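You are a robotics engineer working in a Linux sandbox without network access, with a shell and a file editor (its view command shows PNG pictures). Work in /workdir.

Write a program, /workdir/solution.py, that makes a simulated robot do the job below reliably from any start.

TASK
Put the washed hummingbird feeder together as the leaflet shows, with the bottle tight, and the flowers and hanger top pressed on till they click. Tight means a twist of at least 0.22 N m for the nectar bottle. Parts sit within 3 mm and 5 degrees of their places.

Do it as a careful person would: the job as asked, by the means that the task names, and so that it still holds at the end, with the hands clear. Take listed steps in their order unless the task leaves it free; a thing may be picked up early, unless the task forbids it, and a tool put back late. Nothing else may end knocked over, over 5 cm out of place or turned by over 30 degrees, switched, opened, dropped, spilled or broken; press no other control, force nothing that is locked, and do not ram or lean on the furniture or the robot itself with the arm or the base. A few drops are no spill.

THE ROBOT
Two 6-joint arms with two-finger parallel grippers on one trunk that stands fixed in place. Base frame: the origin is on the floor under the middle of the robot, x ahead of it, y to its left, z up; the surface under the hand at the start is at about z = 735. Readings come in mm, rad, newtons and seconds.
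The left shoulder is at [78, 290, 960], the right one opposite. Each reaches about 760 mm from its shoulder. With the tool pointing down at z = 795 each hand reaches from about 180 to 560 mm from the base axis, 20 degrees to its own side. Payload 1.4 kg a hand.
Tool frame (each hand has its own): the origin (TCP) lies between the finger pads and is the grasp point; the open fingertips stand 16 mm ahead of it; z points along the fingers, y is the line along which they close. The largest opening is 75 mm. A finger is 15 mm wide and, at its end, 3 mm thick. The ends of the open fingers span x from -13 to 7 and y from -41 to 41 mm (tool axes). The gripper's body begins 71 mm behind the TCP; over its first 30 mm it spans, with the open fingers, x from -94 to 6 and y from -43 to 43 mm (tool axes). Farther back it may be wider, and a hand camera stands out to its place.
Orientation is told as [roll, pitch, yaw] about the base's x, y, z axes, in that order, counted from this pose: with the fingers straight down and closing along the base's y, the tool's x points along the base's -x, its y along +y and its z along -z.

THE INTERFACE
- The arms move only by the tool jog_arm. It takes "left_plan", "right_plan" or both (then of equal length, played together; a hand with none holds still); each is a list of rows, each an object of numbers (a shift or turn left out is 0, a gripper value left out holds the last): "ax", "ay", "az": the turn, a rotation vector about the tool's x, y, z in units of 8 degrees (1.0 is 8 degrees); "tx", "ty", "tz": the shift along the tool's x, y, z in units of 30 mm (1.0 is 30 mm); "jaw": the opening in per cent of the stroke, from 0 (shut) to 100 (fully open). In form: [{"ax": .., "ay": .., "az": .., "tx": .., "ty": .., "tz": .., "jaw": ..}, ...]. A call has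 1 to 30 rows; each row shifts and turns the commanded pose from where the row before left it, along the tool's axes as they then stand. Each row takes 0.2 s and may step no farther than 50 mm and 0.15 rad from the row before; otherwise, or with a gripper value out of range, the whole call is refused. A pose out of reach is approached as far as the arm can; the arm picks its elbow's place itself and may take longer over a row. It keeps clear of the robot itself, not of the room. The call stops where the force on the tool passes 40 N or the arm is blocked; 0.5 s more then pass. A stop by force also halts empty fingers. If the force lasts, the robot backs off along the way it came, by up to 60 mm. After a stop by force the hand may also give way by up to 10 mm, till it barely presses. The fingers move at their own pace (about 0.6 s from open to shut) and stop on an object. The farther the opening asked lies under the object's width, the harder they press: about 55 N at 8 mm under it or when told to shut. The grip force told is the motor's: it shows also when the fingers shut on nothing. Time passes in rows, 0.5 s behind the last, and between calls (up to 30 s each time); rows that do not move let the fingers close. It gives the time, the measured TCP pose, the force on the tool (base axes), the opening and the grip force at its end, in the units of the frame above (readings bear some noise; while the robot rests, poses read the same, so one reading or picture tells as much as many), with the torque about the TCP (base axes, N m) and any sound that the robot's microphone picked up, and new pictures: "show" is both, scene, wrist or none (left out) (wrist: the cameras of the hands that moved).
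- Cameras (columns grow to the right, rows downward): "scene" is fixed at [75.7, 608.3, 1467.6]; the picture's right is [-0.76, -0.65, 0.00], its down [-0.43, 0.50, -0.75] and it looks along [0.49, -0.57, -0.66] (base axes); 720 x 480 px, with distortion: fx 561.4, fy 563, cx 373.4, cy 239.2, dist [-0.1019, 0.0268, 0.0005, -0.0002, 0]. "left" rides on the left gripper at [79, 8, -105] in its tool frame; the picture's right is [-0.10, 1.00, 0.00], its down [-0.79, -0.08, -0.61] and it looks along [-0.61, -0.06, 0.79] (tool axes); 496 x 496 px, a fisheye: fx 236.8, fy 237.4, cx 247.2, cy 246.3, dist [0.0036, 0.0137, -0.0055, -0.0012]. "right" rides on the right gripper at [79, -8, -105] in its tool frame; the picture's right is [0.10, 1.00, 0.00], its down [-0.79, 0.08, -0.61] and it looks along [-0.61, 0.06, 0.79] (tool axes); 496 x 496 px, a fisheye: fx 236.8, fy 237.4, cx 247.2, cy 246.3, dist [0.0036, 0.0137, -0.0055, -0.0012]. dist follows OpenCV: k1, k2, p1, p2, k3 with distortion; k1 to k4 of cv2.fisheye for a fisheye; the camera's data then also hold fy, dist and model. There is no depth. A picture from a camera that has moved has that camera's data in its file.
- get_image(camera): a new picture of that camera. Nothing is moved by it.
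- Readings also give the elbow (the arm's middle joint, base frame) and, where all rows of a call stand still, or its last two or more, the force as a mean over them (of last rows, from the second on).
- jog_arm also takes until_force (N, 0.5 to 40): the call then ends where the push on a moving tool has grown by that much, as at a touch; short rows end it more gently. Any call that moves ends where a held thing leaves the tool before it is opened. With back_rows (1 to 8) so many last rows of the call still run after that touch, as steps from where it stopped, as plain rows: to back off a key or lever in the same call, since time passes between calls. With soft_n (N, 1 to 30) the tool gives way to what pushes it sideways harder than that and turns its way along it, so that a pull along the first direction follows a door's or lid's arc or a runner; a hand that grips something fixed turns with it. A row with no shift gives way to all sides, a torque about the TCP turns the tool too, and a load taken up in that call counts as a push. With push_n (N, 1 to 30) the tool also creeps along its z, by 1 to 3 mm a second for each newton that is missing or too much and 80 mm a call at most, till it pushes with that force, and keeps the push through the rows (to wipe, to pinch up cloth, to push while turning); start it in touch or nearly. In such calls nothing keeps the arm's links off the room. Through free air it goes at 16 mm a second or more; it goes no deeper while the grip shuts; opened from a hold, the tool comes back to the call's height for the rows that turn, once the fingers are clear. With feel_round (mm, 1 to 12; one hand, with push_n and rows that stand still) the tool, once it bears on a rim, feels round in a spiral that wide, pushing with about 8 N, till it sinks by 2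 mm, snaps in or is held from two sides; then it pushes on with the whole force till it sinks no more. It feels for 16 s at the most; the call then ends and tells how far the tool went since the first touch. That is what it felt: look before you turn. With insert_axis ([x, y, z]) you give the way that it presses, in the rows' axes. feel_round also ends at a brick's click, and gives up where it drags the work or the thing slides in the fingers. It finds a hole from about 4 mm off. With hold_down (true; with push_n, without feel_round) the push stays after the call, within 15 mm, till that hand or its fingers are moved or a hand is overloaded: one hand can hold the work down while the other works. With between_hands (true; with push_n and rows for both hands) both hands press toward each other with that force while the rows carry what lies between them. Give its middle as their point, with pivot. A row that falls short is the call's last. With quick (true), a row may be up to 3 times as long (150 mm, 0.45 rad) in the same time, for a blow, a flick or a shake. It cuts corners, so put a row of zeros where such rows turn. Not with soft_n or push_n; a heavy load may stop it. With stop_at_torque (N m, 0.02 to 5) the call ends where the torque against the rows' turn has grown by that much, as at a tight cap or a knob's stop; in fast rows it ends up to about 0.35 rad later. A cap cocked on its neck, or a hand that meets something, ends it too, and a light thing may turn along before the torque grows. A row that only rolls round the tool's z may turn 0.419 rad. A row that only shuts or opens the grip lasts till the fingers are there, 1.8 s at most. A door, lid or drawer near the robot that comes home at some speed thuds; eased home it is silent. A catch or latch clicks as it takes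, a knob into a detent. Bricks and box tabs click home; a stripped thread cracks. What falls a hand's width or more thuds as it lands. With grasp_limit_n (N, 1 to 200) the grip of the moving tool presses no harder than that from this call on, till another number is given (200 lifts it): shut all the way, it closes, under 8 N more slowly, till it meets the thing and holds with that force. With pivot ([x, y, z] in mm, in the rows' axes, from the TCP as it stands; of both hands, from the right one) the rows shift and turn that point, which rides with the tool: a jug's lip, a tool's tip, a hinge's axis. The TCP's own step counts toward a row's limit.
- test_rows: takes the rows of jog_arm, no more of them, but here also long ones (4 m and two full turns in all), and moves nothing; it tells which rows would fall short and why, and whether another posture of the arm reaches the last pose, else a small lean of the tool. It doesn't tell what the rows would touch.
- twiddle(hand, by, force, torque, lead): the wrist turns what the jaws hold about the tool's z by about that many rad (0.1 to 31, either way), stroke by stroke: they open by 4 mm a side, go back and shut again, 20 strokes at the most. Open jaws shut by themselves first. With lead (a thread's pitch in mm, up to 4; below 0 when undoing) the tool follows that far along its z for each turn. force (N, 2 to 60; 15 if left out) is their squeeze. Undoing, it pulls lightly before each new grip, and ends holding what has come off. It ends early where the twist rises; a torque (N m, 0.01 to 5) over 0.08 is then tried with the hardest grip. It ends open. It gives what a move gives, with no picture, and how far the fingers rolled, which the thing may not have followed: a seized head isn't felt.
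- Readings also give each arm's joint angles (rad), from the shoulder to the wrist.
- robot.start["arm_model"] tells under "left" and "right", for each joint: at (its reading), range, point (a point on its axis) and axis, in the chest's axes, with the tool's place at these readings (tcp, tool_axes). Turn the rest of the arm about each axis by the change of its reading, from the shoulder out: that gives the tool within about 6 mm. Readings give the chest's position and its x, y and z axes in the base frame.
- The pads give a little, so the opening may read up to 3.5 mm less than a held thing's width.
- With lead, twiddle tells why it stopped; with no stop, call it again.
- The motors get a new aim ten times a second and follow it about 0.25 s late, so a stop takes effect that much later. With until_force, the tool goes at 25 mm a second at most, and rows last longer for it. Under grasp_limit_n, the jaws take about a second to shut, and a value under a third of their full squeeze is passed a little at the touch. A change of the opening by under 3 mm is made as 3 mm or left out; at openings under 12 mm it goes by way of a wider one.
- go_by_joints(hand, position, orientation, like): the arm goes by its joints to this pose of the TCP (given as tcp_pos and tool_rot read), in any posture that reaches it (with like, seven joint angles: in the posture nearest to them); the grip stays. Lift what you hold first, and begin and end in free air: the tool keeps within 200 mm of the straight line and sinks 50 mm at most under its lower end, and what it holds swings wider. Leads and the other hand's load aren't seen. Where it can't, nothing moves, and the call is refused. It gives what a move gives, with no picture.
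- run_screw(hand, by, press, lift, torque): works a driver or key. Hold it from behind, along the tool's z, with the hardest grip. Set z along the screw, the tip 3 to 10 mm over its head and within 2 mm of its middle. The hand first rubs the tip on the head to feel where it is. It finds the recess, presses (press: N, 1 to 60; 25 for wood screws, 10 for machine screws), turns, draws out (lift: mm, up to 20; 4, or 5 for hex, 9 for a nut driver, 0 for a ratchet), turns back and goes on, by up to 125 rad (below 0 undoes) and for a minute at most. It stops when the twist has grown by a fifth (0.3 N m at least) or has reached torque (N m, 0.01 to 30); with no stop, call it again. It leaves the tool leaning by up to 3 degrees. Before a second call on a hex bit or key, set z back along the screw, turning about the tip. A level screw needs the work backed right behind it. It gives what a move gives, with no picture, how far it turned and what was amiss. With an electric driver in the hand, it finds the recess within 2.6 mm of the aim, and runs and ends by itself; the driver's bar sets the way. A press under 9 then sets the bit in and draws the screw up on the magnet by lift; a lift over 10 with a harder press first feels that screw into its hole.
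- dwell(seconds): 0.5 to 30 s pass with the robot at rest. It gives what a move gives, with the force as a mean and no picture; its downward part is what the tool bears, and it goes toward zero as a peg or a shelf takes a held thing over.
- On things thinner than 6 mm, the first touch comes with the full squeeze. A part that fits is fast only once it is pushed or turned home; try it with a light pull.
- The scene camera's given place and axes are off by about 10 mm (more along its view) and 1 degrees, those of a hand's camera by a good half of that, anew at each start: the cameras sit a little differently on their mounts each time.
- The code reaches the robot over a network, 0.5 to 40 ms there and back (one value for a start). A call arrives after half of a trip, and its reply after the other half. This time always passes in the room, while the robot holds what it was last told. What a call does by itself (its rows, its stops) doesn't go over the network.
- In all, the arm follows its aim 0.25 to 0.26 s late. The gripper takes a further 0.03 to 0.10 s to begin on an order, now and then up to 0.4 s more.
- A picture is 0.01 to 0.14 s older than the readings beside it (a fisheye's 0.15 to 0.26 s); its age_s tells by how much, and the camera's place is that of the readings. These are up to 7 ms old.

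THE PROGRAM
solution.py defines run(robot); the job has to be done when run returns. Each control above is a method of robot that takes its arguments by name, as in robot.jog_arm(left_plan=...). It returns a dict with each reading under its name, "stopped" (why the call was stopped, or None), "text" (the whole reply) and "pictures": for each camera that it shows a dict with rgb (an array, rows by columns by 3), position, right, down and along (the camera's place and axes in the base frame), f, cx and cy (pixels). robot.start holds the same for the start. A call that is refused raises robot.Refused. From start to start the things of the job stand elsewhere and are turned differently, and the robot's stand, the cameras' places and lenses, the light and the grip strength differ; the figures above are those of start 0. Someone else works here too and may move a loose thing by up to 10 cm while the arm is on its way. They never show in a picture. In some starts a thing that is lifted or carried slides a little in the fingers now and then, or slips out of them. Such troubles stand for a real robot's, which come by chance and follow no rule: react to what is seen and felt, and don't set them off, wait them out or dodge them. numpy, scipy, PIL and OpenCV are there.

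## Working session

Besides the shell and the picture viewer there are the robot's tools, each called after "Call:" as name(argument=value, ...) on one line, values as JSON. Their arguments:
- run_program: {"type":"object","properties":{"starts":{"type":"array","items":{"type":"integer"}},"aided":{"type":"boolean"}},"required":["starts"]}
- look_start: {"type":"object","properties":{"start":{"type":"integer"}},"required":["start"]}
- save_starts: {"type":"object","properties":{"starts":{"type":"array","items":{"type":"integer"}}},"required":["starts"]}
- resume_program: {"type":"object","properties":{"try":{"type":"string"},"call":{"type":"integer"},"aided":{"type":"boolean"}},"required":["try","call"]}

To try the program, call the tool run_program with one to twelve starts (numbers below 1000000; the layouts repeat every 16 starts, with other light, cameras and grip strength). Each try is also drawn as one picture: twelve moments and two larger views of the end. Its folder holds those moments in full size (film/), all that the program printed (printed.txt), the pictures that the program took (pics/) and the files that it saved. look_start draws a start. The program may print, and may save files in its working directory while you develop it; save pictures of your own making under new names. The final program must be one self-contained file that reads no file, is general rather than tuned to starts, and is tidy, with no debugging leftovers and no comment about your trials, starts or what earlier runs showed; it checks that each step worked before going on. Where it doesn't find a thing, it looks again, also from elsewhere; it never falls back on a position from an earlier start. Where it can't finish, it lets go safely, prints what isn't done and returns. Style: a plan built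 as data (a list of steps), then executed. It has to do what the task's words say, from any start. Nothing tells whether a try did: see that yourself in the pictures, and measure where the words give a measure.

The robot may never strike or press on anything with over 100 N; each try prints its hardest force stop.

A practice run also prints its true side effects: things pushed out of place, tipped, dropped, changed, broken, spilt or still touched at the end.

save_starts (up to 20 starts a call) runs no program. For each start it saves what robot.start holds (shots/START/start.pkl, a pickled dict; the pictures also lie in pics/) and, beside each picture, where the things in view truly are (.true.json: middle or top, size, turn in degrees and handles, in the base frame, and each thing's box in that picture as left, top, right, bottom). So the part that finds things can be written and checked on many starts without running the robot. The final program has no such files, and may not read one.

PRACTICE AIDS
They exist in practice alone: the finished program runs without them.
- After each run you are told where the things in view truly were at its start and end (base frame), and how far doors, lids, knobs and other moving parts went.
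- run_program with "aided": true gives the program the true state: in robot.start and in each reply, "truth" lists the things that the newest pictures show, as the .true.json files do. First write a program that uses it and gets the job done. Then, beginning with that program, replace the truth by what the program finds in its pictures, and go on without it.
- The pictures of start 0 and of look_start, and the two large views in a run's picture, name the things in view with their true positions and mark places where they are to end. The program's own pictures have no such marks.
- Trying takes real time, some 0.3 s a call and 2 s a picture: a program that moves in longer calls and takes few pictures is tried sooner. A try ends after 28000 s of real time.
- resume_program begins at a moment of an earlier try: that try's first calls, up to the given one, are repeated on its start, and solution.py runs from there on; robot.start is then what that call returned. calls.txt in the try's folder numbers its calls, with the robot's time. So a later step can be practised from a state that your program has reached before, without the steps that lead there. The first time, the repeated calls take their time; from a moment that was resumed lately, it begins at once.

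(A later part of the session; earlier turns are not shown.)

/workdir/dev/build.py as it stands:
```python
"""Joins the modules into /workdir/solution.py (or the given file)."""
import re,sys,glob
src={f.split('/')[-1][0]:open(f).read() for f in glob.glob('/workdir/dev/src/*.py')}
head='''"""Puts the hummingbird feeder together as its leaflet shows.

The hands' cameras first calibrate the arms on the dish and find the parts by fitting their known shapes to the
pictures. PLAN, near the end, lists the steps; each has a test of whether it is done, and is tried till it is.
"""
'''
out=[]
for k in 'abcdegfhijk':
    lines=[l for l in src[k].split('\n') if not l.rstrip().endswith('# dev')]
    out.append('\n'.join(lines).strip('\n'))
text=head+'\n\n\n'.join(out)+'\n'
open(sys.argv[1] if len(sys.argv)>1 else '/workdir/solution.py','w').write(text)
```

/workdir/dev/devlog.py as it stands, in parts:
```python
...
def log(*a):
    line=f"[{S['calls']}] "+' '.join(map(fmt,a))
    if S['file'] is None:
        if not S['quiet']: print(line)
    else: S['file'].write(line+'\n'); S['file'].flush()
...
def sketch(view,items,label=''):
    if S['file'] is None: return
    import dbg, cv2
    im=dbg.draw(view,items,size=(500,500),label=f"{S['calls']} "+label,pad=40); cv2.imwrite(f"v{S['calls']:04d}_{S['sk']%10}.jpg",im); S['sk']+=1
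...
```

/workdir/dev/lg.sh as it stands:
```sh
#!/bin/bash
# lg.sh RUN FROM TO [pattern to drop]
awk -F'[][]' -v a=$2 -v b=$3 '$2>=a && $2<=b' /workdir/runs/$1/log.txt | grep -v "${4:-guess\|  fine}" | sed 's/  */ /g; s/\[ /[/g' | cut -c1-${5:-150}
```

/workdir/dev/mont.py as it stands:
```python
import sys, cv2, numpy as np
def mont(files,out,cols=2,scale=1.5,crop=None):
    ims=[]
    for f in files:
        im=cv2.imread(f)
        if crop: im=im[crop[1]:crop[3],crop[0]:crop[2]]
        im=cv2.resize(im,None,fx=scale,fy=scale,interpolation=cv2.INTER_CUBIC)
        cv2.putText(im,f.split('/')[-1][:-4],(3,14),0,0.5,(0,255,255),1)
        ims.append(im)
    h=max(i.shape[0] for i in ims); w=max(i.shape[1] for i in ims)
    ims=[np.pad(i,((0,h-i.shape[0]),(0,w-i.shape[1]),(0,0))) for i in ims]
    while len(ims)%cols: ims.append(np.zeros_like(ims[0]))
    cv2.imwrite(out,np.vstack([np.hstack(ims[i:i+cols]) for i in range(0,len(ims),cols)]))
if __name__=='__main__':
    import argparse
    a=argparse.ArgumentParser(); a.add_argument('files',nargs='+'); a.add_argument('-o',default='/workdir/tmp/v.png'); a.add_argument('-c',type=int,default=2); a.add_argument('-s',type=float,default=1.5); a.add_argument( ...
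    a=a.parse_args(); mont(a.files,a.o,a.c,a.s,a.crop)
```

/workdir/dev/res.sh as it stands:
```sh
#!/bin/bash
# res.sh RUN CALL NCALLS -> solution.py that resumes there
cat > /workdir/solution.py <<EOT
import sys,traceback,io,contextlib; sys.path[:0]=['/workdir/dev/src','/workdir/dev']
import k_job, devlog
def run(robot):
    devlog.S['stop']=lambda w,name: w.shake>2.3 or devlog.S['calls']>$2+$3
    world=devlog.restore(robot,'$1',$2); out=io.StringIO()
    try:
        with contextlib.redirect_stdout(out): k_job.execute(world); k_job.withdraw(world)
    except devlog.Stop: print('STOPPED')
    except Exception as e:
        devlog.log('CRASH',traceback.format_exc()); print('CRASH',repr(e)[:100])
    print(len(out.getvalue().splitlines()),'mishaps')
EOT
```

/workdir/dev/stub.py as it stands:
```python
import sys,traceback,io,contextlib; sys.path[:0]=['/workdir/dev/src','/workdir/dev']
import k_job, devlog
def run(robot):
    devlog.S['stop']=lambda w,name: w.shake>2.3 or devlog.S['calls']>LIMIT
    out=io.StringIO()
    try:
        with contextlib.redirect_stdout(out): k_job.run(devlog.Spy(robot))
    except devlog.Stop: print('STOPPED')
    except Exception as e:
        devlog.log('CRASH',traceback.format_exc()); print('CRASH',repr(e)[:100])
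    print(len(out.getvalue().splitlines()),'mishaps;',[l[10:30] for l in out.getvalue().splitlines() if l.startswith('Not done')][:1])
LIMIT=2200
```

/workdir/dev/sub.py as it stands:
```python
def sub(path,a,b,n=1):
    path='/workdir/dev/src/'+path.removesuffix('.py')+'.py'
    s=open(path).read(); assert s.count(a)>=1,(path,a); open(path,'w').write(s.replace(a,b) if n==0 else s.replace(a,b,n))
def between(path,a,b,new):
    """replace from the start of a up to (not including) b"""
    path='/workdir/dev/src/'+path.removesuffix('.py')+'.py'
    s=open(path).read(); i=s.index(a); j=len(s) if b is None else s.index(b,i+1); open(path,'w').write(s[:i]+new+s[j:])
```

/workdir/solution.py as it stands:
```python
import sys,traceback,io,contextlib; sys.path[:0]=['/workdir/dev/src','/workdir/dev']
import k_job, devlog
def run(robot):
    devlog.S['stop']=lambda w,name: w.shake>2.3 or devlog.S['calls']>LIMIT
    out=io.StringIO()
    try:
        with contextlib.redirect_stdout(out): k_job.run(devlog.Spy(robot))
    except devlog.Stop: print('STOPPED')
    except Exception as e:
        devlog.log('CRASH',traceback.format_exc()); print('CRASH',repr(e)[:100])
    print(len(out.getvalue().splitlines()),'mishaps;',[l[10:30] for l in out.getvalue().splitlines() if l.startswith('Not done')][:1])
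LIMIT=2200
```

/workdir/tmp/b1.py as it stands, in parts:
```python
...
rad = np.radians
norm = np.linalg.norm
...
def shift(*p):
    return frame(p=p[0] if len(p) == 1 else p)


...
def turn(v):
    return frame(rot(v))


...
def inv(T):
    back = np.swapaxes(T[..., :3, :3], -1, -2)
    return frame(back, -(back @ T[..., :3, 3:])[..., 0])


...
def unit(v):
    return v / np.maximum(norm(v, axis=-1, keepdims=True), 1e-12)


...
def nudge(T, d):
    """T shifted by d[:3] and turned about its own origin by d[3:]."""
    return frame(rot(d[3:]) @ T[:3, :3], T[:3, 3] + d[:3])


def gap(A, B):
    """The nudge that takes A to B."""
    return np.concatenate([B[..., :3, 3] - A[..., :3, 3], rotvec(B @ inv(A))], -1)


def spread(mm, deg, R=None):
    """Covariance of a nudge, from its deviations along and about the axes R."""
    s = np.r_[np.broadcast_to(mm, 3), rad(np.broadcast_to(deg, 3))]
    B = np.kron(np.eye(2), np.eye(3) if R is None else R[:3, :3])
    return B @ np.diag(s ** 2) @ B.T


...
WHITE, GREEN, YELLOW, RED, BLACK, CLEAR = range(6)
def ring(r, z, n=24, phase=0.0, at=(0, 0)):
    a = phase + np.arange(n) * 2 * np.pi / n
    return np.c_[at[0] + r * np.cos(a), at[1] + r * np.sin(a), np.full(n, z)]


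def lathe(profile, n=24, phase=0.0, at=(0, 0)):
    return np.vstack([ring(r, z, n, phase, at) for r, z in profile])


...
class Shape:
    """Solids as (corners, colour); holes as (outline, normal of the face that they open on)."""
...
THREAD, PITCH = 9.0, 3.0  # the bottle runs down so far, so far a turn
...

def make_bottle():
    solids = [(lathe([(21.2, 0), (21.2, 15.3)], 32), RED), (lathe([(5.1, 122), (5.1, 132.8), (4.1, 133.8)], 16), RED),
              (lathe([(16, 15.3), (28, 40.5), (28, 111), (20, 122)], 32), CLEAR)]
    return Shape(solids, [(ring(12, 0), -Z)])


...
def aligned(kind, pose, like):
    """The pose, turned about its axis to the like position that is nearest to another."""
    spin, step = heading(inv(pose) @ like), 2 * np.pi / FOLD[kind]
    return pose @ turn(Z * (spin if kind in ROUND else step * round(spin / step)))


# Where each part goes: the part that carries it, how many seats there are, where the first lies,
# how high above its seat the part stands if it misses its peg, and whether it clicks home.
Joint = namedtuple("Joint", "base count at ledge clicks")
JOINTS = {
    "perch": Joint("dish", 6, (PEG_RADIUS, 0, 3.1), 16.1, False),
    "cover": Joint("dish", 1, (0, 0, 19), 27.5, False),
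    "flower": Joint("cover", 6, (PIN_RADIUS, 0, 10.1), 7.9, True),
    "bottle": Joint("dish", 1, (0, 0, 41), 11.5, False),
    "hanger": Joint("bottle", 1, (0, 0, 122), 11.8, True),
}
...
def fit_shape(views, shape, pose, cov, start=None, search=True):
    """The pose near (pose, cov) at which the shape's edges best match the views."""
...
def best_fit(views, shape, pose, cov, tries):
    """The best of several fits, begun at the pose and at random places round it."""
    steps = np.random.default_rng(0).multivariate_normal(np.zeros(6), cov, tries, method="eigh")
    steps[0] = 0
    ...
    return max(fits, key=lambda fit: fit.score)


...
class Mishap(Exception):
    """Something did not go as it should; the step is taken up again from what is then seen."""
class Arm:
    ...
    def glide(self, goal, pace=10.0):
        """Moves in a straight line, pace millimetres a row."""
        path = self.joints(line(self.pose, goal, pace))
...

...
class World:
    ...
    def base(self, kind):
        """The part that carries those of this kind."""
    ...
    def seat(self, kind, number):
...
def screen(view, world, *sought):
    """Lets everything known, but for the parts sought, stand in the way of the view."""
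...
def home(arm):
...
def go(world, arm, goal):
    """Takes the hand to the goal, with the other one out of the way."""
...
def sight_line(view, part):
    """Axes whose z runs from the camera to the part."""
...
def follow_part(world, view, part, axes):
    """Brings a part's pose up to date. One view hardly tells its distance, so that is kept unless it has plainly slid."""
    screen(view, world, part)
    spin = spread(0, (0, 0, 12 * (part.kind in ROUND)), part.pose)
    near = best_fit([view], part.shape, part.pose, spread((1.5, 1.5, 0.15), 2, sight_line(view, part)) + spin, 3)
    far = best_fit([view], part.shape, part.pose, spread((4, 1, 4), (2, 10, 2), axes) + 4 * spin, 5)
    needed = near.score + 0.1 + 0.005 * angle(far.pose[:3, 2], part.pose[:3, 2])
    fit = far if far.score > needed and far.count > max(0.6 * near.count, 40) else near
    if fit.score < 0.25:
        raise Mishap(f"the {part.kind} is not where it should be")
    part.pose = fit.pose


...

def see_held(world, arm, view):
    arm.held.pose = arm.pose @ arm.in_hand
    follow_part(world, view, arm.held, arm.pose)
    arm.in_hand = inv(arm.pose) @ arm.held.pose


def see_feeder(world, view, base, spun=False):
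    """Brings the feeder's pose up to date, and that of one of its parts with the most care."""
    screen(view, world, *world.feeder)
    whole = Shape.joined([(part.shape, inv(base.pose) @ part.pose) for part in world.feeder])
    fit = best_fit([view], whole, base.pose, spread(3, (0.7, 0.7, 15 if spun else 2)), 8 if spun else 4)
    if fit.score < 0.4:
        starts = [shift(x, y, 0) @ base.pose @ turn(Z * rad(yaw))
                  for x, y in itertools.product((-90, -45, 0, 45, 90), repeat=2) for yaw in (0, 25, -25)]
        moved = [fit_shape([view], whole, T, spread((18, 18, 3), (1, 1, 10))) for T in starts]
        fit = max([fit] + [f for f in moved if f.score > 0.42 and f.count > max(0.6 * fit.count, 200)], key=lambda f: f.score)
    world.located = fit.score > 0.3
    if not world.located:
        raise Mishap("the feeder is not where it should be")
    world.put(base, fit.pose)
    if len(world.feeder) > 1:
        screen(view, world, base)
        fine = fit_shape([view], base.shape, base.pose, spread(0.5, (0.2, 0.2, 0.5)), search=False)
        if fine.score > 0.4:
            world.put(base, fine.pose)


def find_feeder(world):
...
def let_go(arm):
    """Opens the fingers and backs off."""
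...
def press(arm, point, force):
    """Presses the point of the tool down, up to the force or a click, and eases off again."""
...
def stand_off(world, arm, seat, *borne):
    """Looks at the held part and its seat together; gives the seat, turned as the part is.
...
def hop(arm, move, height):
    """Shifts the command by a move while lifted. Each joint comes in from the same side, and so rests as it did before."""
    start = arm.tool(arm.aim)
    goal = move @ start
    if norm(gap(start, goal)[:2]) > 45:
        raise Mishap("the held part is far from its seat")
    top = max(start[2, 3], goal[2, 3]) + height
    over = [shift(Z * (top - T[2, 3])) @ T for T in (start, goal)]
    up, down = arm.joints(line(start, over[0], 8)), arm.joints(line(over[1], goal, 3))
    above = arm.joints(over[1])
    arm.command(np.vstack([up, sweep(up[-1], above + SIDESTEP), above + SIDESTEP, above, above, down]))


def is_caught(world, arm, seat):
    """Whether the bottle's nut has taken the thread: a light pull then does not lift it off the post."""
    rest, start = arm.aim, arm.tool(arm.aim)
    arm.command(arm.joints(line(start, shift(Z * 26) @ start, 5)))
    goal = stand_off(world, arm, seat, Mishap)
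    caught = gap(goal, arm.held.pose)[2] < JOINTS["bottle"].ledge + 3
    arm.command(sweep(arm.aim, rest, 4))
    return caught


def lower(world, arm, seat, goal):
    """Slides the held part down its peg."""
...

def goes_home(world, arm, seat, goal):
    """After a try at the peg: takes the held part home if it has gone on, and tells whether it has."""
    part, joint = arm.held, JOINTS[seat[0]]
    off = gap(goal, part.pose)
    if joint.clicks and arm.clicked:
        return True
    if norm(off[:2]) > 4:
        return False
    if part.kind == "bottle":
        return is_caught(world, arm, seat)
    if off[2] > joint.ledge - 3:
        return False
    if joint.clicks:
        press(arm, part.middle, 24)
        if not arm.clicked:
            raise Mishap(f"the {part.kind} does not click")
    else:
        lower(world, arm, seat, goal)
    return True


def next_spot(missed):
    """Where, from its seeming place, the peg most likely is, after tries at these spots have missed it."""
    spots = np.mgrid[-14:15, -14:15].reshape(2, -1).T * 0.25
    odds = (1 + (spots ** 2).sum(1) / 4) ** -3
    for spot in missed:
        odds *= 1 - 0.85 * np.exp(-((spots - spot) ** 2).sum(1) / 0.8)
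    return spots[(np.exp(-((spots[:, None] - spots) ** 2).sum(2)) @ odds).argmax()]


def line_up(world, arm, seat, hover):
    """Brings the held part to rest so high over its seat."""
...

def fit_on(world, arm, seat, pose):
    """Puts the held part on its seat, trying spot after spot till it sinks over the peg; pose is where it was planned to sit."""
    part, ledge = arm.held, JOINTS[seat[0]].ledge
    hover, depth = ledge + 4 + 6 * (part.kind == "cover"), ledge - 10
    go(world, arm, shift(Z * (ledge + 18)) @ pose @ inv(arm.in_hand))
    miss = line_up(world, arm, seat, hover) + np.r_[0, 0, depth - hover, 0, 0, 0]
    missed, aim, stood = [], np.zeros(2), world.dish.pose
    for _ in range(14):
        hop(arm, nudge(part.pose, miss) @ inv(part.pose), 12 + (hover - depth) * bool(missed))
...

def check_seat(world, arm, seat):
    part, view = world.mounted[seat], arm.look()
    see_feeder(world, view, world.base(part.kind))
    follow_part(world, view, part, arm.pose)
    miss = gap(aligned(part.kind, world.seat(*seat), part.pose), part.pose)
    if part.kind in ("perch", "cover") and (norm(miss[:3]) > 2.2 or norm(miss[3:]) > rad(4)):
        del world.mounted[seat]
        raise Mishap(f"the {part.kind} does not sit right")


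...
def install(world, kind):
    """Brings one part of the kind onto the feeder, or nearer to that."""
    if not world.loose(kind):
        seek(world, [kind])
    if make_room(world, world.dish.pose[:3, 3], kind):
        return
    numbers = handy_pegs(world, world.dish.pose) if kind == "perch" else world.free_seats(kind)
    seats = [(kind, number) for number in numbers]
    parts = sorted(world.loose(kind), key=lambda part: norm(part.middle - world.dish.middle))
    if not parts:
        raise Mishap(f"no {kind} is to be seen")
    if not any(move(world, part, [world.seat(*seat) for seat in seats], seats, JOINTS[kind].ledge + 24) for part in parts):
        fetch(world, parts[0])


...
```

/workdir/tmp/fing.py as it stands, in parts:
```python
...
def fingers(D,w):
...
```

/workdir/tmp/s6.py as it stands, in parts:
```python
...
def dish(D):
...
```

```bash
cd /workdir; cp -r dev/src tmp/src_056; cat > tmp/e57.py <<'E'
import sys; sys.path.insert(0,'dev')
from sub import *
# parts
sub('b_parts','''def make_bottle():
    solids = [(lathe([(21.2, 0), (21.2, 15.3)], 32), RED), (lathe([(5.1, 122), (5.1, 132.8), (4.1, 133.8)], 16), RED),
              (lathe([(16, 15.3), (28, 40.5), (28, 111), (20, 122)], 32), CLEAR)]
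    return Shape(solids, [(ring(12, 0), -Z)])
''','''PIN = (lathe([(5.1, 122), (5.1, 132.8), (4.1, 133.8)]), RED)  # on the bottle, for the hanger


def make_bottle():
    solids = [(lathe([(21.2, 0), (21.2, 15.3)], 32), RED), PIN, (lathe([(16, 15.3), (28, 40.5), (28, 111), (20, 122)], 32), CLEAR)]
    return Shape(solids, [(ring(12, 0), -Z)])
''')
sub('b_parts','''# how high above its seat the part stands if it misses its peg, and whether it clicks home.
Joint = namedtuple("Joint", "base count at ledge clicks")''','''# how high above its seat the part stands if it misses its peg, from what height it is sighted, and whether it clicks home.
Joint = namedtuple("Joint", "base count at ledge sight clicks")''')
sub('b_parts','16.1, False','16.1, 34, False'); sub('b_parts','27.5, False','27.5, 45, False'); sub('b_parts','7.9, True','7.9, 26, True')
sub('b_parts','11.5, False','11.5, 30, False'); sub('b_parts','11.8, True','11.3, 38, True')
sub('k_job','JOINTS[kind].ledge + 24)','JOINTS[kind].sight + 6)')
# look
sub('i_look','''    """Brings a part's pose up to date. One view hardly tells its distance, so that is kept unless it has plainly slid."""''',
'''    """Brings a part's pose up to date. One view hardly tells a small part's distance, so that is kept unless it has plainly slid."""''')
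sub('i_look','spread((1.5, 1.5, 0.15), 2, sight_line(view, part))','spread((1.5, 1.5, 1.5 if part.kind == "hanger" else 0.15), 2, sight_line(view, part))')
between('i_look','def see_held','def see_feeder','''def see_held(world, arm, view):
    """Sees how the held part lies in the fingers. Where it is not found as it lay, it may have swung round between the pads."""
    part = arm.held
    part.pose = arm.pose @ arm.in_hand
    try:
        follow_part(world, view, part, arm.pose)
    except Mishap:
        swung = [arm.pose @ turn(Y * rad(by)) @ arm.in_hand for by in range(-60, 61, 6)]
        fit = max((fit_shape([view], part.shape, pose, spread(3, 3)) for pose in swung), key=lambda fit: fit.score * (fit.count > 60))
        log("    swung", fit.score, fit.count, gap(part.pose, fit.pose))  # dev
        if fit.score < 0.35:
            raise
        part.pose = fit.pose
    arm.in_hand = inv(arm.pose) @ part.pose


def see_pin(world, view):
    """The clear bottle shows its edges poorly; while its red pin is in sight, that tells where the hanger goes."""
    bottle = world.base("hanger")
    screen(view, world, bottle)
    fit = best_fit([view], Shape([PIN], step=0.8), bottle.pose, spread((2, 2, 0.5), 0.01), 6)
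    log("    pin", fit.score, fit.count, gap(bottle.pose, fit.pose))  # dev
    if fit.score > 0.85 and fit.count > 15:
        bottle.pose = fit.pose


''')
sub('i_look','    if len(world.feeder) > 1:\n        screen(view, world, base)','    if len(world.feeder) > 1 and base.kind != "bottle":\n        screen(view, world, base)')
# hands
sub('j_hands','''        see_held(world, arm, view)
    sketch(view, [(part.shape, part.pose), (world''','''        see_held(world, arm, view)
    if part.kind == "hanger":
        see_pin(world, view)
    sketch(view, [(part.shape, part.pose), (world''')
sub('j_hands','''    caught = gap(goal, arm.held.pose)[2] < JOINTS["bottle"].ledge + 3
''','''    caught = gap(goal, arm.held.pose)[2] < JOINTS["bottle"].ledge + 1.5 if world.located else arm.force[2] < -1.6
''')
between('j_hands','def goes_home','def next_spot','''def is_fast(world, arm, seat):
    """Whether the held part has clicked home or, if it is the bottle, taken the thread."""
    if arm.held.kind == "bottle":
        return arm.width > 5 and is_caught(world, arm, seat)
    return JOINTS[seat[0]].clicks and arm.clicked


def goes_home(world, arm, seat, goal):
    """After a try at the peg: takes the held part home if it has gone on, and tells whether it has."""
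    part, joint = arm.held, JOINTS[seat[0]]
    off = gap(goal, part.pose)
    if is_fast(world, arm, seat):
        return True
    if part.kind == "bottle" or norm(off[:2]) > 4 or off[2] > joint.ledge - 3:
        return False
    if joint.clicks:
        press(arm, part.middle, 24)
        if not arm.clicked:
            raise Mishap(f"the {part.kind} does not click")
    else:
        lower(world, arm, seat, goal)
    return True


''')
between('j_hands','def fit_on','def check_seat','''def find_peg(world, arm, seat):
    """Tries spot after spot till the held part sinks over its peg, and takes it home."""
    part, ledge = arm.held, JOINTS[seat[0]].ledge
    hover, depth = ledge + 4 + 6 * (part.kind == "cover"), ledge - 10
    miss = line_up(world, arm, seat, hover) + np.r_[0, 0, depth - hover, 0, 0, 0]
    missed, aim, stood = [], np.zeros(2), world.dish.pose
    for _ in range(14):
        hop(arm, nudge(part.pose, miss) @ inv(part.pose), 12 + (hover - depth) * bool(missed))
        if missed and arm.force[2] < 1.5:  # it has met nothing yet
            arm.glide(shift(-3 * Z) @ arm.pose, 3)
        goal = stand_off(world, arm, seat, Mishap)
        log("  enter", 10 + len(missed), 1, gap(goal, part.pose), arm.force)  # dev
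        landed = arm.aim
        if goes_home(world, arm, seat, goal):
            return
        if arm.aim is not landed:
            goal = stand_off(world, arm, seat, Mishap)
        if norm(gap(stood, world.dish.pose)[:2]) > 12:
            raise Mishap(f"the {part.kind} pushes the feeder along")
        # It rests on the peg, and so its distance from the camera is known.
        along, excess = unit(gap(arm.pose @ arm.mount, part.pose)[:3]), gap(goal, part.pose)[2] - ledge
        if part.kind != "hanger" and along[2] < -0.35 and abs(excess) < 7 and (abs(excess) > 1.2 or not missed):
            part.pose = shift(-excess * along / along[2]) @ part.pose
            arm.in_hand = inv(arm.pose) @ part.pose
        miss = gap(part.pose, goal)
        missed.append(-miss[:2])
        chance = (missed[-1] - aim) * 0.35 * (norm(missed[-1] - aim) < 1.8 and len(missed) > 1)  # of the miss, this much will not repeat
        aim = next_spot(missed)
        miss[:3] = *(miss[:2] + aim + chance), 0
        miss[3:] *= norm(miss[3:]) > rad(0.7 if part.kind == "cover" else 2.5)
    raise Mishap(f"the {part.kind} does not go on")


def fit_on(world, arm, seat, pose):
    """Puts the held part on its seat and lets go; pose is where it was planned to sit."""
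    part = arm.held
    go(world, arm, shift(Z * JOINTS[part.kind].sight) @ pose @ inv(arm.in_hand))
    try:
        find_peg(world, arm, seat)
    except Mishap:
        if not is_fast(world, arm, seat):
            raise
    part.pose = shift(Z * THREAD * (part.kind == "bottle")) @ aligned(part.kind, world.seat(*seat), part.pose)
    world.mounted[seat] = part
    let_go(arm)
    check_seat(world, arm, seat)


''')
E
python3 tmp/e57.py; grep -n "def lathe" -A6 dev/src/a_geom.py; python3 dev/build.py tmp/b1.py; python3 tmp/unused.py tmp/b1.py; grep -a "STEP.*hanger\|leg hanger" runs/056_start90/log.txt runs/056_start87/log.txt runs/055_start82/log.txt runs/056_start91/log.txt| cut -c1-140;  grep -a "STEP.*bottle on" runs/056_start83/log.txt | head -4
```

```text
108:def lathe(profile, n=24, phase=0.0, at=(0, 0)):
109-    return np.vstack([ring(r, z, n, phase, at) for r, z in profile])
110-
111-
112-def box(xs, ys, zs):
113-    return np.array(list(itertools.product(xs, ys, zs)), float)
114-
unused const _
undefined set()
twice []
longest 147 1
runs/056_start90/log.txt:[1282] ==== STEP click the hanger top onto the bottle t 2204.90 cpu 381 wall 2860
runs/056_start90/log.txt:[1282] leg hanger [ 662.8 -238.3  768.8] 1.17 right 6.63 0 [452.7   4.6 929.8] 33.87 34.89
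runs/056_start90/log.txt:[1337] ==== STEP click the hanger top onto the bottle t 2333.30 cpu 400 wall 2954
runs/056_start90/log.txt:[1348] leg hanger [ 492.5 -310.8  756.7] 0.99 right 2.41 0 [463.4  15.1 930.7] 24.01 25.09
runs/056_start90/log.txt:[1401] ==== STEP click the hanger top onto the bottle t 2480.30 cpu 421 wall 3066
runs/056_start90/log.txt:[1411] leg hanger [ 490.9 -313.5  757.1] 1.14 right 3.06 0 [467.2  13.5 929.9] 23.86 24.89
runs/056_start90/log.txt:[1464] ==== STEP click the hanger top onto the bottle t 2629.50 cpu 440 wall 3176
runs/056_start90/log.txt:[1474] leg hanger [343.9 262.4 759.4] 0.83 left 1.41 0 [466.4  23.9 931.2] 24.28 25.43
runs/056_start90/log.txt:[1479] ==== STEP click the hanger top onto the bottle t 2675.90 cpu 452 wall 3209
runs/056_start90/log.txt:[1479] leg hanger [337.8 247.3 756.6] 0.22 left 2.24 0 [467.5  23.2 931.7] 19.85 20.43
runs/056_start87/log.txt:[1206] ==== STEP click the hanger top onto the bottle t 2062.50 cpu 330 wall 2662
runs/056_start87/log.txt:[1206] leg hanger [ 636.3 -311.2  768.8] 0.99 right 1.73 0 [517.8 -19.9 929.6] 24.01 24.82
runs/055_start82/log.txt:[1147] ==== STEP click the hanger top onto the bottle t 2004.40 cpu 351 wall 1987
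runs/055_start82/log.txt:[1147] leg hanger [ 644.6 -339.3  765.8] 24.07 right 6.20 0 [466.6 -34.1 929.2] 24.03 34.83
runs/055_start82/log.txt:[1171] ==== STEP click the hanger top onto the bottle t 2037.60 cpu 355 wall 2007
runs/055_start82/log.txt:[1173] leg hanger [ 656.1 -341.5  763.3] 22.36 right 7.52 None [ 487.3 -253.4  779.2] 32.13 20.00
runs/055_start82/log.txt:[1199] ==== STEP click the hanger top onto the bottle t 2081.40 cpu 366 wall 2044
runs/055_start82/log.txt:[1199] leg hanger [ 487.6 -253.6  768.7] 0.49 right 1.83 0 [468.5 -32.5 930.4] 24.66 24.83
runs/056_start91/log.txt:[1176] ==== STEP click the hanger top onto the bottle t 2026.70 cpu 337 wall 2730
runs/056_start91/log.txt:[1176] leg hanger [ 673.3 -305.7  768.5] 0.51 right 6.54 0 [451.7 -27.9 928.9] 34.49 35.01
[771] ==== STEP set the bottle on the post t 1511.00 cpu 320 wall 2239
[775] ==== STEP set the bottle on the post t 1523.60 cpu 324 wall 2261
[807] ==== STEP set the bottle on the post t 1593.20 cpu 335 wall 2340
[818] ==== STEP set the bottle on the post t 1624.50 cpu 376 wall 2467
```

```bash
cd /workdir; python3 - <<'E'
import sys; sys.path.insert(0,'dev')
from sub import *
sub('j_hands','top = max(start[2, 3], goal[2, 3]) + height','top = max(start[2, 3], goal[2, 3] + height)')
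sub('j_hands','12 + (hover - depth) * bool(missed))','12 + hover - depth)')
E
python3 dev/build.py tmp/b1.py; awk 'length>140' tmp/b1.py; dev/res.sh 056_start90 1282 260; export OMP_NUM_THREADS=1 OPENBLAS_NUM_THREADS=1; (nice python3 tmp/mc.py tmp/b1.py 300 330 > tmp/mc2.txt 2>&1 &)
```

```text
    near = best_fit([view], part.shape, part.pose, spread((1.5, 1.5, 1.5 if part.kind == "hanger" else 0.15), 2, sight_line(view, part)) + spin, 3)
```

Call:
resume_program(try="056_start90", call=1282, aided=true)

```text
start 90: the program ran to its end; ended at 2401 s after 91 calls; force stops 0; side effects: none; picture: runs/057_start90/film.png
truly, at the start (base frame, mm): nectar dish middle [600.0, 140.0, 773.0], turned -90.0 degrees; feeder cover middle [655.0, 474.0, 758.0], turned 111.0 degrees; perch middle [518.0, 455.0, 754.0], turned 180.0 degrees; perch middle [357.0, 488.0, 742.0], turned -20.0 degrees; perch middle [487.0, 265.0, 754.0], turned -166.0 degrees; perch middle [446.0, 455.0, 754.0], turned 180.0 degrees; perch middle [378.0, 375.0, 747.0], turned -51.0 degrees; perch middle [388.0, 303.0, 749.0], turned 160.0 degrees; feeding flower middle [462.0, 2.0, 755.0], turned -98.0 degrees; feeding flower middle [368.0, -74.0, 743.0], turned 45.0 degrees; feeding flower middle [519.0, -89.0, 755.0], turned -174.0 degrees; feeding flower middle [505.0, -257.0, 743.0], turned -162.0 degrees; feeding flower middle [389.0, -269.0, 743.0], turned 65.0 degrees; feeding flower middle [369.0, -143.0, 743.0], turned 109.0 degrees; nectar bottle middle [592.0, -11.0, 774.0], turned -23.0 degrees; hanger top middle [686.0, -212.0, 769.0], turned 172.0 degrees
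truly, at the end (base frame, mm): nectar dish middle [482.0, 36.0, 773.0], turned -47.0 degrees; feeder cover middle [482.0, 37.0, 777.0], turned -47.0 degrees; perch middle [572.0, 57.0, 758.0], turned 13.0 degrees; perch middle [419.0, 104.0, 758.0], turned 134.0 degrees; perch middle [392.0, 16.0, 758.0], turned -168.0 degrees; perch middle [544.0, -31.0, 758.0], turned -48.0 degrees; perch middle [509.0, 125.0, 758.0], turned 73.0 degrees; perch middle [454.0, -52.0, 758.0], turned -107.0 degrees; feeding flower middle [496.0, 81.0, 784.0], turned -149.0 degrees; feeding flower middle [436.0, 26.0, 784.0], turned -105.0 degrees; feeding flower middle [450.0, 71.0, 784.0], turned -155.0 degrees; feeding flower middle [514.0, 2.0, 784.0], turned -168.0 degrees; feeding flower middle [528.0, 47.0, 784.0], turned -160.0 degrees; feeding flower middle [468.0, -8.0, 784.0], turned -130.0 degrees; nectar bottle middle [482.0, 36.0, 855.0], turned 158.0 degrees; hanger top middle [482.0, 36.0, 932.0], turned -129.0 degrees
1 mishaps
```

```bash
cd /workdir; dev/lg.sh 057_start90 1282 1400 "guess\|follow\|feeder\|press"; python3 tmp/hg.py 057_start90
```

```text
[1282] ==== STEP click the hanger top onto the bottle t 0 cpu 1 wall 0
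[1282] leg hanger [662.8 -238.3 768.8] 1.17 right 6.63 0 [452.7 4.6 929.8] 33.87 34.89
[1286] seen hanger [668. -234.2 765.4] 0.88 0.68 was -inf
[1286] found [-1.8 2.3 -0.1 0.1 -0.3 0. ]
[1286] raw [7. 1.8 -3.4]
[1292] at [1.8 1.5 -0.9 -0.1 -0.3 0. ]
[1297] at [-1.3 1.1 0.2 -0. 0.4 0. ]
[1298] width 55.00 55
[1299] width 54.60 55
[1303] pin 1.00 52 [1.1 -0.6 -0.3 0. 0. 0. ]
[1303] enter 0 0 [-2.8 1.5 34.8 0.3 2.8 0. ] [-0.4 -0.4 -0.3]
[1305] pin 1.00 18 [0.6 -0.6 -0. 0. 0. 0. ]
[1305] enter 1 0 [-1.2 1.2 16.6 -0.1 0.3 -0. ] [-0.1 -0.5 1.3]
[1307] pin 1.01 14 [0.1 -0.5 -0.1 0. 0. 0. ]
[1307] enter 2 0 [-0.6 -0. 15.1 0.2 0.3 -0. ] [0.5 1.1 0.3]
[1309] pin 0.00 0 [0. 0. 0. 0. 0. 0.]
[1309] enter 10 1 [2.4 1.1 9.8 1.3 -1. 0. ] [-0.4 0.8 3.3]
[1311] pin 0.00 0 [0. 0. 0. 0. 0. 0.]
[1311] enter 11 1 [-0.5 -2.6 10.4 1.1 -1. 0. ] [-0.8 0.6 1.9]
[1313] pin 0.00 0 [0. 0. 0. 0. 0. 0.]
[1313] enter 12 1 [-1.7 -0.9 10.3 1.2 -0.9 0. ] [0. -0.8 3. ]
[1315] pin 0.00 0 [0. 0. 0. 0. 0. 0.]
[1315] enter 13 1 [-1.2 0.8 9.9 1.2 -1. 0. ] [-0.3 0.1 2.5]
[1317] pin 0.00 0 [0. 0. 0. 0. 0. 0.]
[1317] enter 14 1 [-1.6 -1.8 10.3 1.1 -0.8 0. ] [-0.9 -0.3 1.9]
[1319] pin 0.00 0 [0. 0. 0. 0. 0. 0.]
[1319] enter 15 1 [-1.1 -0.7 10.1 0.9 -0.8 0. ] [-0.7 -0.3 3.3]
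[1321] pin 0.00 0 [0. 0. 0. 0. 0. 0.]
[1321] enter 16 1 [-2.4 -1.8 10.2 0.9 -0.8 0. ] [-1.1 -0.2 3.2]
[1321] ==== STEP click the hanger top onto the bottle t 2291.80 cpu 14 wall 69
[1331] seen hanger [331.4 241.4 762.2] 0.81 0.65 was -inf
[1331] leg hanger [335.5 253.7 756.8] 0.81 left 1.49 0 [466.9 20.3 930.6] 19.22 20.47
[1336] seen hanger [331.1 239.6 756.7] 0.24 0.60 was -inf
[1336] found [-4.1 -14.4 -0.5 -0.1 -0.6 -0. ]
[1336] raw [-0.3 0.3 0.3]
[1340] at [0.1 -0. -0.2 -0.5 0.6 0. ]
[1341] width 55.00 55
[1342] width 54.10 55
[1347] pin 1.00 41 [0.4 -0.3 -0.1 -0. 0. 0. ]
[1347] enter 0 0 [-1.2 -3. 41.1 1. -0.6 0. ] [-0.5 0.4 -0.3]
[1349] pin 0.00 0 [0. 0. 0. 0. 0. 0.]
[1349] enter 1 0 [-1.8 -0.1 10.4 0.5 0.3 -0. ] [0.6 0.3 0.3]
[1351] pin 0.00 0 [0. 0. 0. 0. 0. 0.]
[1351] enter 2 0 [1.8 -0.7 18.3 0.6 0.1 0. ] [0. -0.5 -0.5]
[1353] pin 0.00 0 [0. 0. 0. 0. 0. 0.]
[1353] enter 3 0 [-1.5 1.6 11.3 0.5 0.5 -0. ] [0. 0.4 -0.3]
[1355] pin 0.00 0 [0. 0. 0. 0. 0. 0.]
[1355] enter 4 0 [-0.6 -0. 15.3 0.9 0.7 -0. ] [0.8 -1. -0.7]
[1357] pin 0.00 0 [0. 0. 0. 0. 0. 0.]
[1357] enter 10 1 [1.8 -1.8 11.2 0.5 -0.2 0. ] [1.1 -0.5 3. ]
[1359] pin 0.00 0 [0. 0. 0. 0. 0. 0.]
[1359] enter 11 1 [-0. -0.1 0.6 0.9 0.7 -0. ] [1.5 -0.8 0.4]
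[1367] t=2386.7 left n=2 {} p=[463.1 24.4 924.4] F=[0.3, 0.3, 20.4] M=[-0.01, -0.13, -0.03] w=54.1 stop=None {'heard': 'snap'}
[1371] seated ('hanger', 0) [-0.1 0.1 -0.2 1.1 0.6 0. ]
057_start90 1303 R sight 74 n 3 7 bel-true hover [ 2.2 -0.1 -1.2] try [ 2.5 -0.5 -1. ] last true [-5.   0.1 11. ]
[[ 0.  -1.2  2.9 34.8 -3.1  2.5 36.  -0.3  0.   0. ]
 [ 0.  -0.2  1.7 16.6 -2.4  1.8 18.   1.3  3.   0. ]
 [ 0.  -0.5  0.4 15.1 -3.   1.1 16.   0.3  3.   0. ]
 [ 1.   2.6 -0.6  9.8  0.   0.  11.   3.3  4.   0. ]
 [ 1.  -2.  -1.7 10.4 -4.8 -1.3 12.   1.9  4.   0. ]
 [ 1.  -1.9  0.3 10.3 -4.4  0.9 11.   3.   4.   0. ]
 [ 1.  -0.5  1.4  9.9 -3.8  1.7 11.   2.5  4.   0. ]
 [ 1.  -2.4 -0.4 10.3 -4.4  0.9 11.   1.9  4.   0. ]
 [ 1.  -1.3  0.1 10.1 -3.6  0.3 11.   3.3  4.   0. ]
 [ 1.  -3.   0.1 10.2 -5.   0.1 11.   3.2  4.   0. ]]
057_start90 1347 L sight 57 n 5 2 bel-true hover [-0.1 -0.3 -0.7] try [ 0.2 -0.4 -0.6] last true [0. 0. 1.]
[[ 0.   0.8 -3.1 41.1  0.2 -3.6 42.  -0.3  1.   0. ]
 [ 0.  -1.4 -1.2 10.4 -0.8 -0.6 11.   0.3  0.   0. ]
 [ 0.   1.9  0.5 18.3  1.6  1.2 19.  -0.5  0.   0. ]
 [ 0.  -2.2  0.4 11.3 -2.   1.  12.  -0.3  0.   0. ]
 [ 0.  -0.5 -0.4 15.3  0.   0.  16.  -0.7  1.   0. ]
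 [ 1.   2.5 -0.3 11.2  2.2  0.4 12.   3.   0.   0. ]
 [ 1.   0.1 -0.1  0.6  0.   0.   1.   0.4  1.   0. ]]
```

```bash
cd /workdir; python3 - <<'E'
import sys; sys.path.insert(0,'dev')
from sub import *
sub('j_hands','top = max(start[2, 3], goal[2, 3] + height)','top = max(start[2, 3], goal[2, 3]) + height')
sub('j_hands','12 + hover - depth)','12 + (hover - depth) * bool(missed))')
sub('i_look','''    near = best_fit([view], part.shape, part.pose, spread((1.5, 1.5, 1.5 if part.kind == "hanger" else 0.15), 2, sight_line(view, part)) + spin, 3)''',
'''    doubt = (1.5, 1.5, 1.5 if part.kind == "hanger" else 0.15)
    near = best_fit([view], part.shape, part.pose, spread(doubt, 2, sight_line(view, part)) + spin, 3)''')
E
dev/lg.sh 057_start90 1299 1321 "guess\|press\|pin"; python3 dev/mont.py runs/057_start90/v1303*.jpg runs/057_start90/v1309*.jpg runs/057_start90/v1313*.jpg -c 3 -s 1
```

```text
[1299] width 54.60 55
[1301] follow hanger 0.60 0.60 166 [2. 0.1 -0.1 0.5 -0.1 -0.9]
[1303] feeder 0.49 2120 [-0.8 2.3 -0.2 0.2 0. 0.3]
[1303] follow hanger 0.53 0.53 172 [-0.1 1.5 -1.1 0.6 2.5 -0.8]
[1303] enter 0 0 [-2.8 1.5 34.8 0.3 2.8 0. ] [-0.4 -0.4 -0.3]
[1305] feeder 0.51 2022 [1. -1.2 -0.1 -0.3 -0.3 -0.3]
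[1305] follow hanger 0.55 0.55 169 [-0.3 -0.3 0.1 -0.2 0.1 0.1]
[1305] enter 1 0 [-1.2 1.2 16.6 -0.1 0.3 -0. ] [-0.1 -0.5 1.3]
[1307] feeder 0.50 2031 [-0.2 0.1 0.1 -0.2 0. 0. ]
[1307] follow hanger 0.56 0.56 168 [-0. -0. 0. -0. -0. 0.1]
[1307] enter 2 0 [-0.6 -0. 15.1 0.2 0.3 -0. ] [0.5 1.1 0.3]
[1309] feeder 0.51 1924 [1.7 0.7 -0.5 -0.2 0. -0.2]
[1309] follow hanger 0.54 0.54 166 [0.3 0.1 -0. 0.1 -0.4 0.1]
[1309] enter 10 1 [2.4 1.1 9.8 1.3 -1. 0. ] [-0.4 0.8 3.3]
[1311] feeder 0.51 2033 [1.4 1.9 0.3 0.1 -0. 0. ]
[1311] follow hanger 0.56 0.56 166 [-0. -0. 0. -0. -0. 0.3]
[1311] enter 11 1 [-0.5 -2.6 10.4 1.1 -1. 0. ] [-0.8 0.6 1.9]
[1313] feeder 0.51 2030 [1.4 0.4 -0.6 -0.1 -0.1 -0.2]
[1313] follow hanger 0.56 0.56 166 [0.2 0.1 -0.1 0. -0. -0.3]
[1313] enter 12 1 [-1.7 -0.9 10.3 1.2 -0.9 0. ] [0. -0.8 3. ]
[1315] feeder 0.51 1995 [0.7 0.8 0.5 0.1 0.1 0.1]
[1315] follow hanger 0.57 0.57 165 [-0. -0. -0. -0. 0. -0.1]
[1315] enter 13 1 [-1.2 0.8 9.9 1.2 -1. 0. ] [-0.3 0.1 2.5]
[1317] feeder 0.51 2016 [1.4 1.2 -0.1 -0.1 -0.1 -0.1]
[1317] follow hanger 0.56 0.55 165 [-0.5 -0.5 0.1 -0.4 0.3 0.3]
[1317] enter 14 1 [-1.6 -1.8 10.3 1.1 -0.8 0. ] [-0.9 -0.3 1.9]
[1319] feeder 0.49 1997 [1.8 1.4 -0.1 0.1 0.1 -0. ]
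[1319] follow hanger 0.57 0.57 165 [-0. 0. 0. 0.1 0. -0.1]
[1319] enter 15 1 [-1.1 -0.7 10.1 0.9 -0.8 0. ] [-0.7 -0.3 3.3]
[1321] feeder 0.51 2023 [1.8 1.1 0.1 0. -0. -0.1]
[1321] follow hanger 0.55 0.55 166 [-0.1 -0.2 0. -0.2 0. 0.1]
[1321] enter 16 1 [-2.4 -1.8 10.2 0.9 -0.8 0. ] [-1.1 -0.2 3.2]
[1321] MISHAP the hanger pushes the feeder along
[1321] ==== STEP click the hanger top onto the bottle t 2291.80 cpu 14 wall 69
```

View /workdir/tmp/v.png

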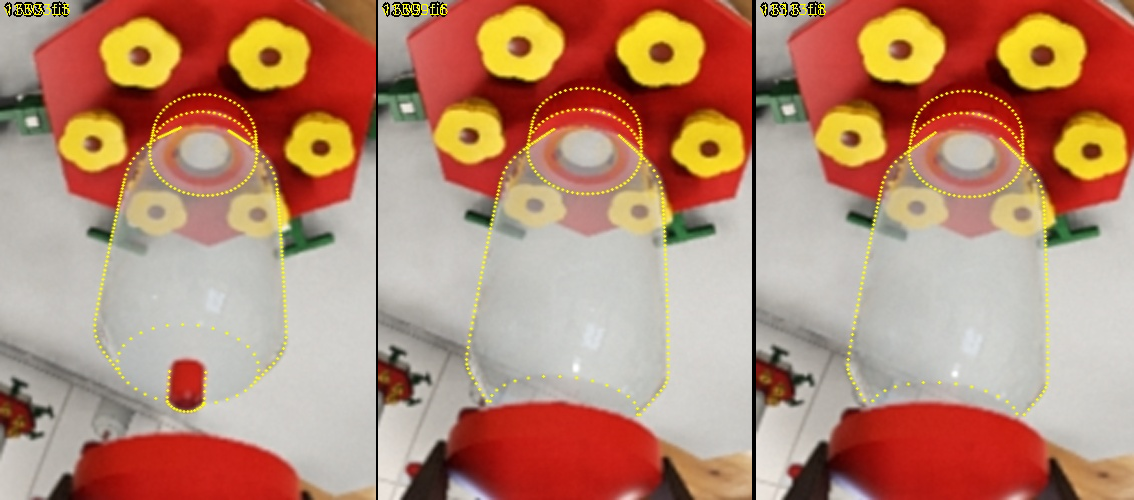

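```bash
cd /workdir; cat tmp/mc2.txt | awk '{print $3}' | sort | uniq -c; pkill -f tmp/mc.py; cp dev/stub.py solution.py; df -h /workdir | tail -1
```

```text
     30 ok
/dev/vda        252G   19G   64G  23% /
```

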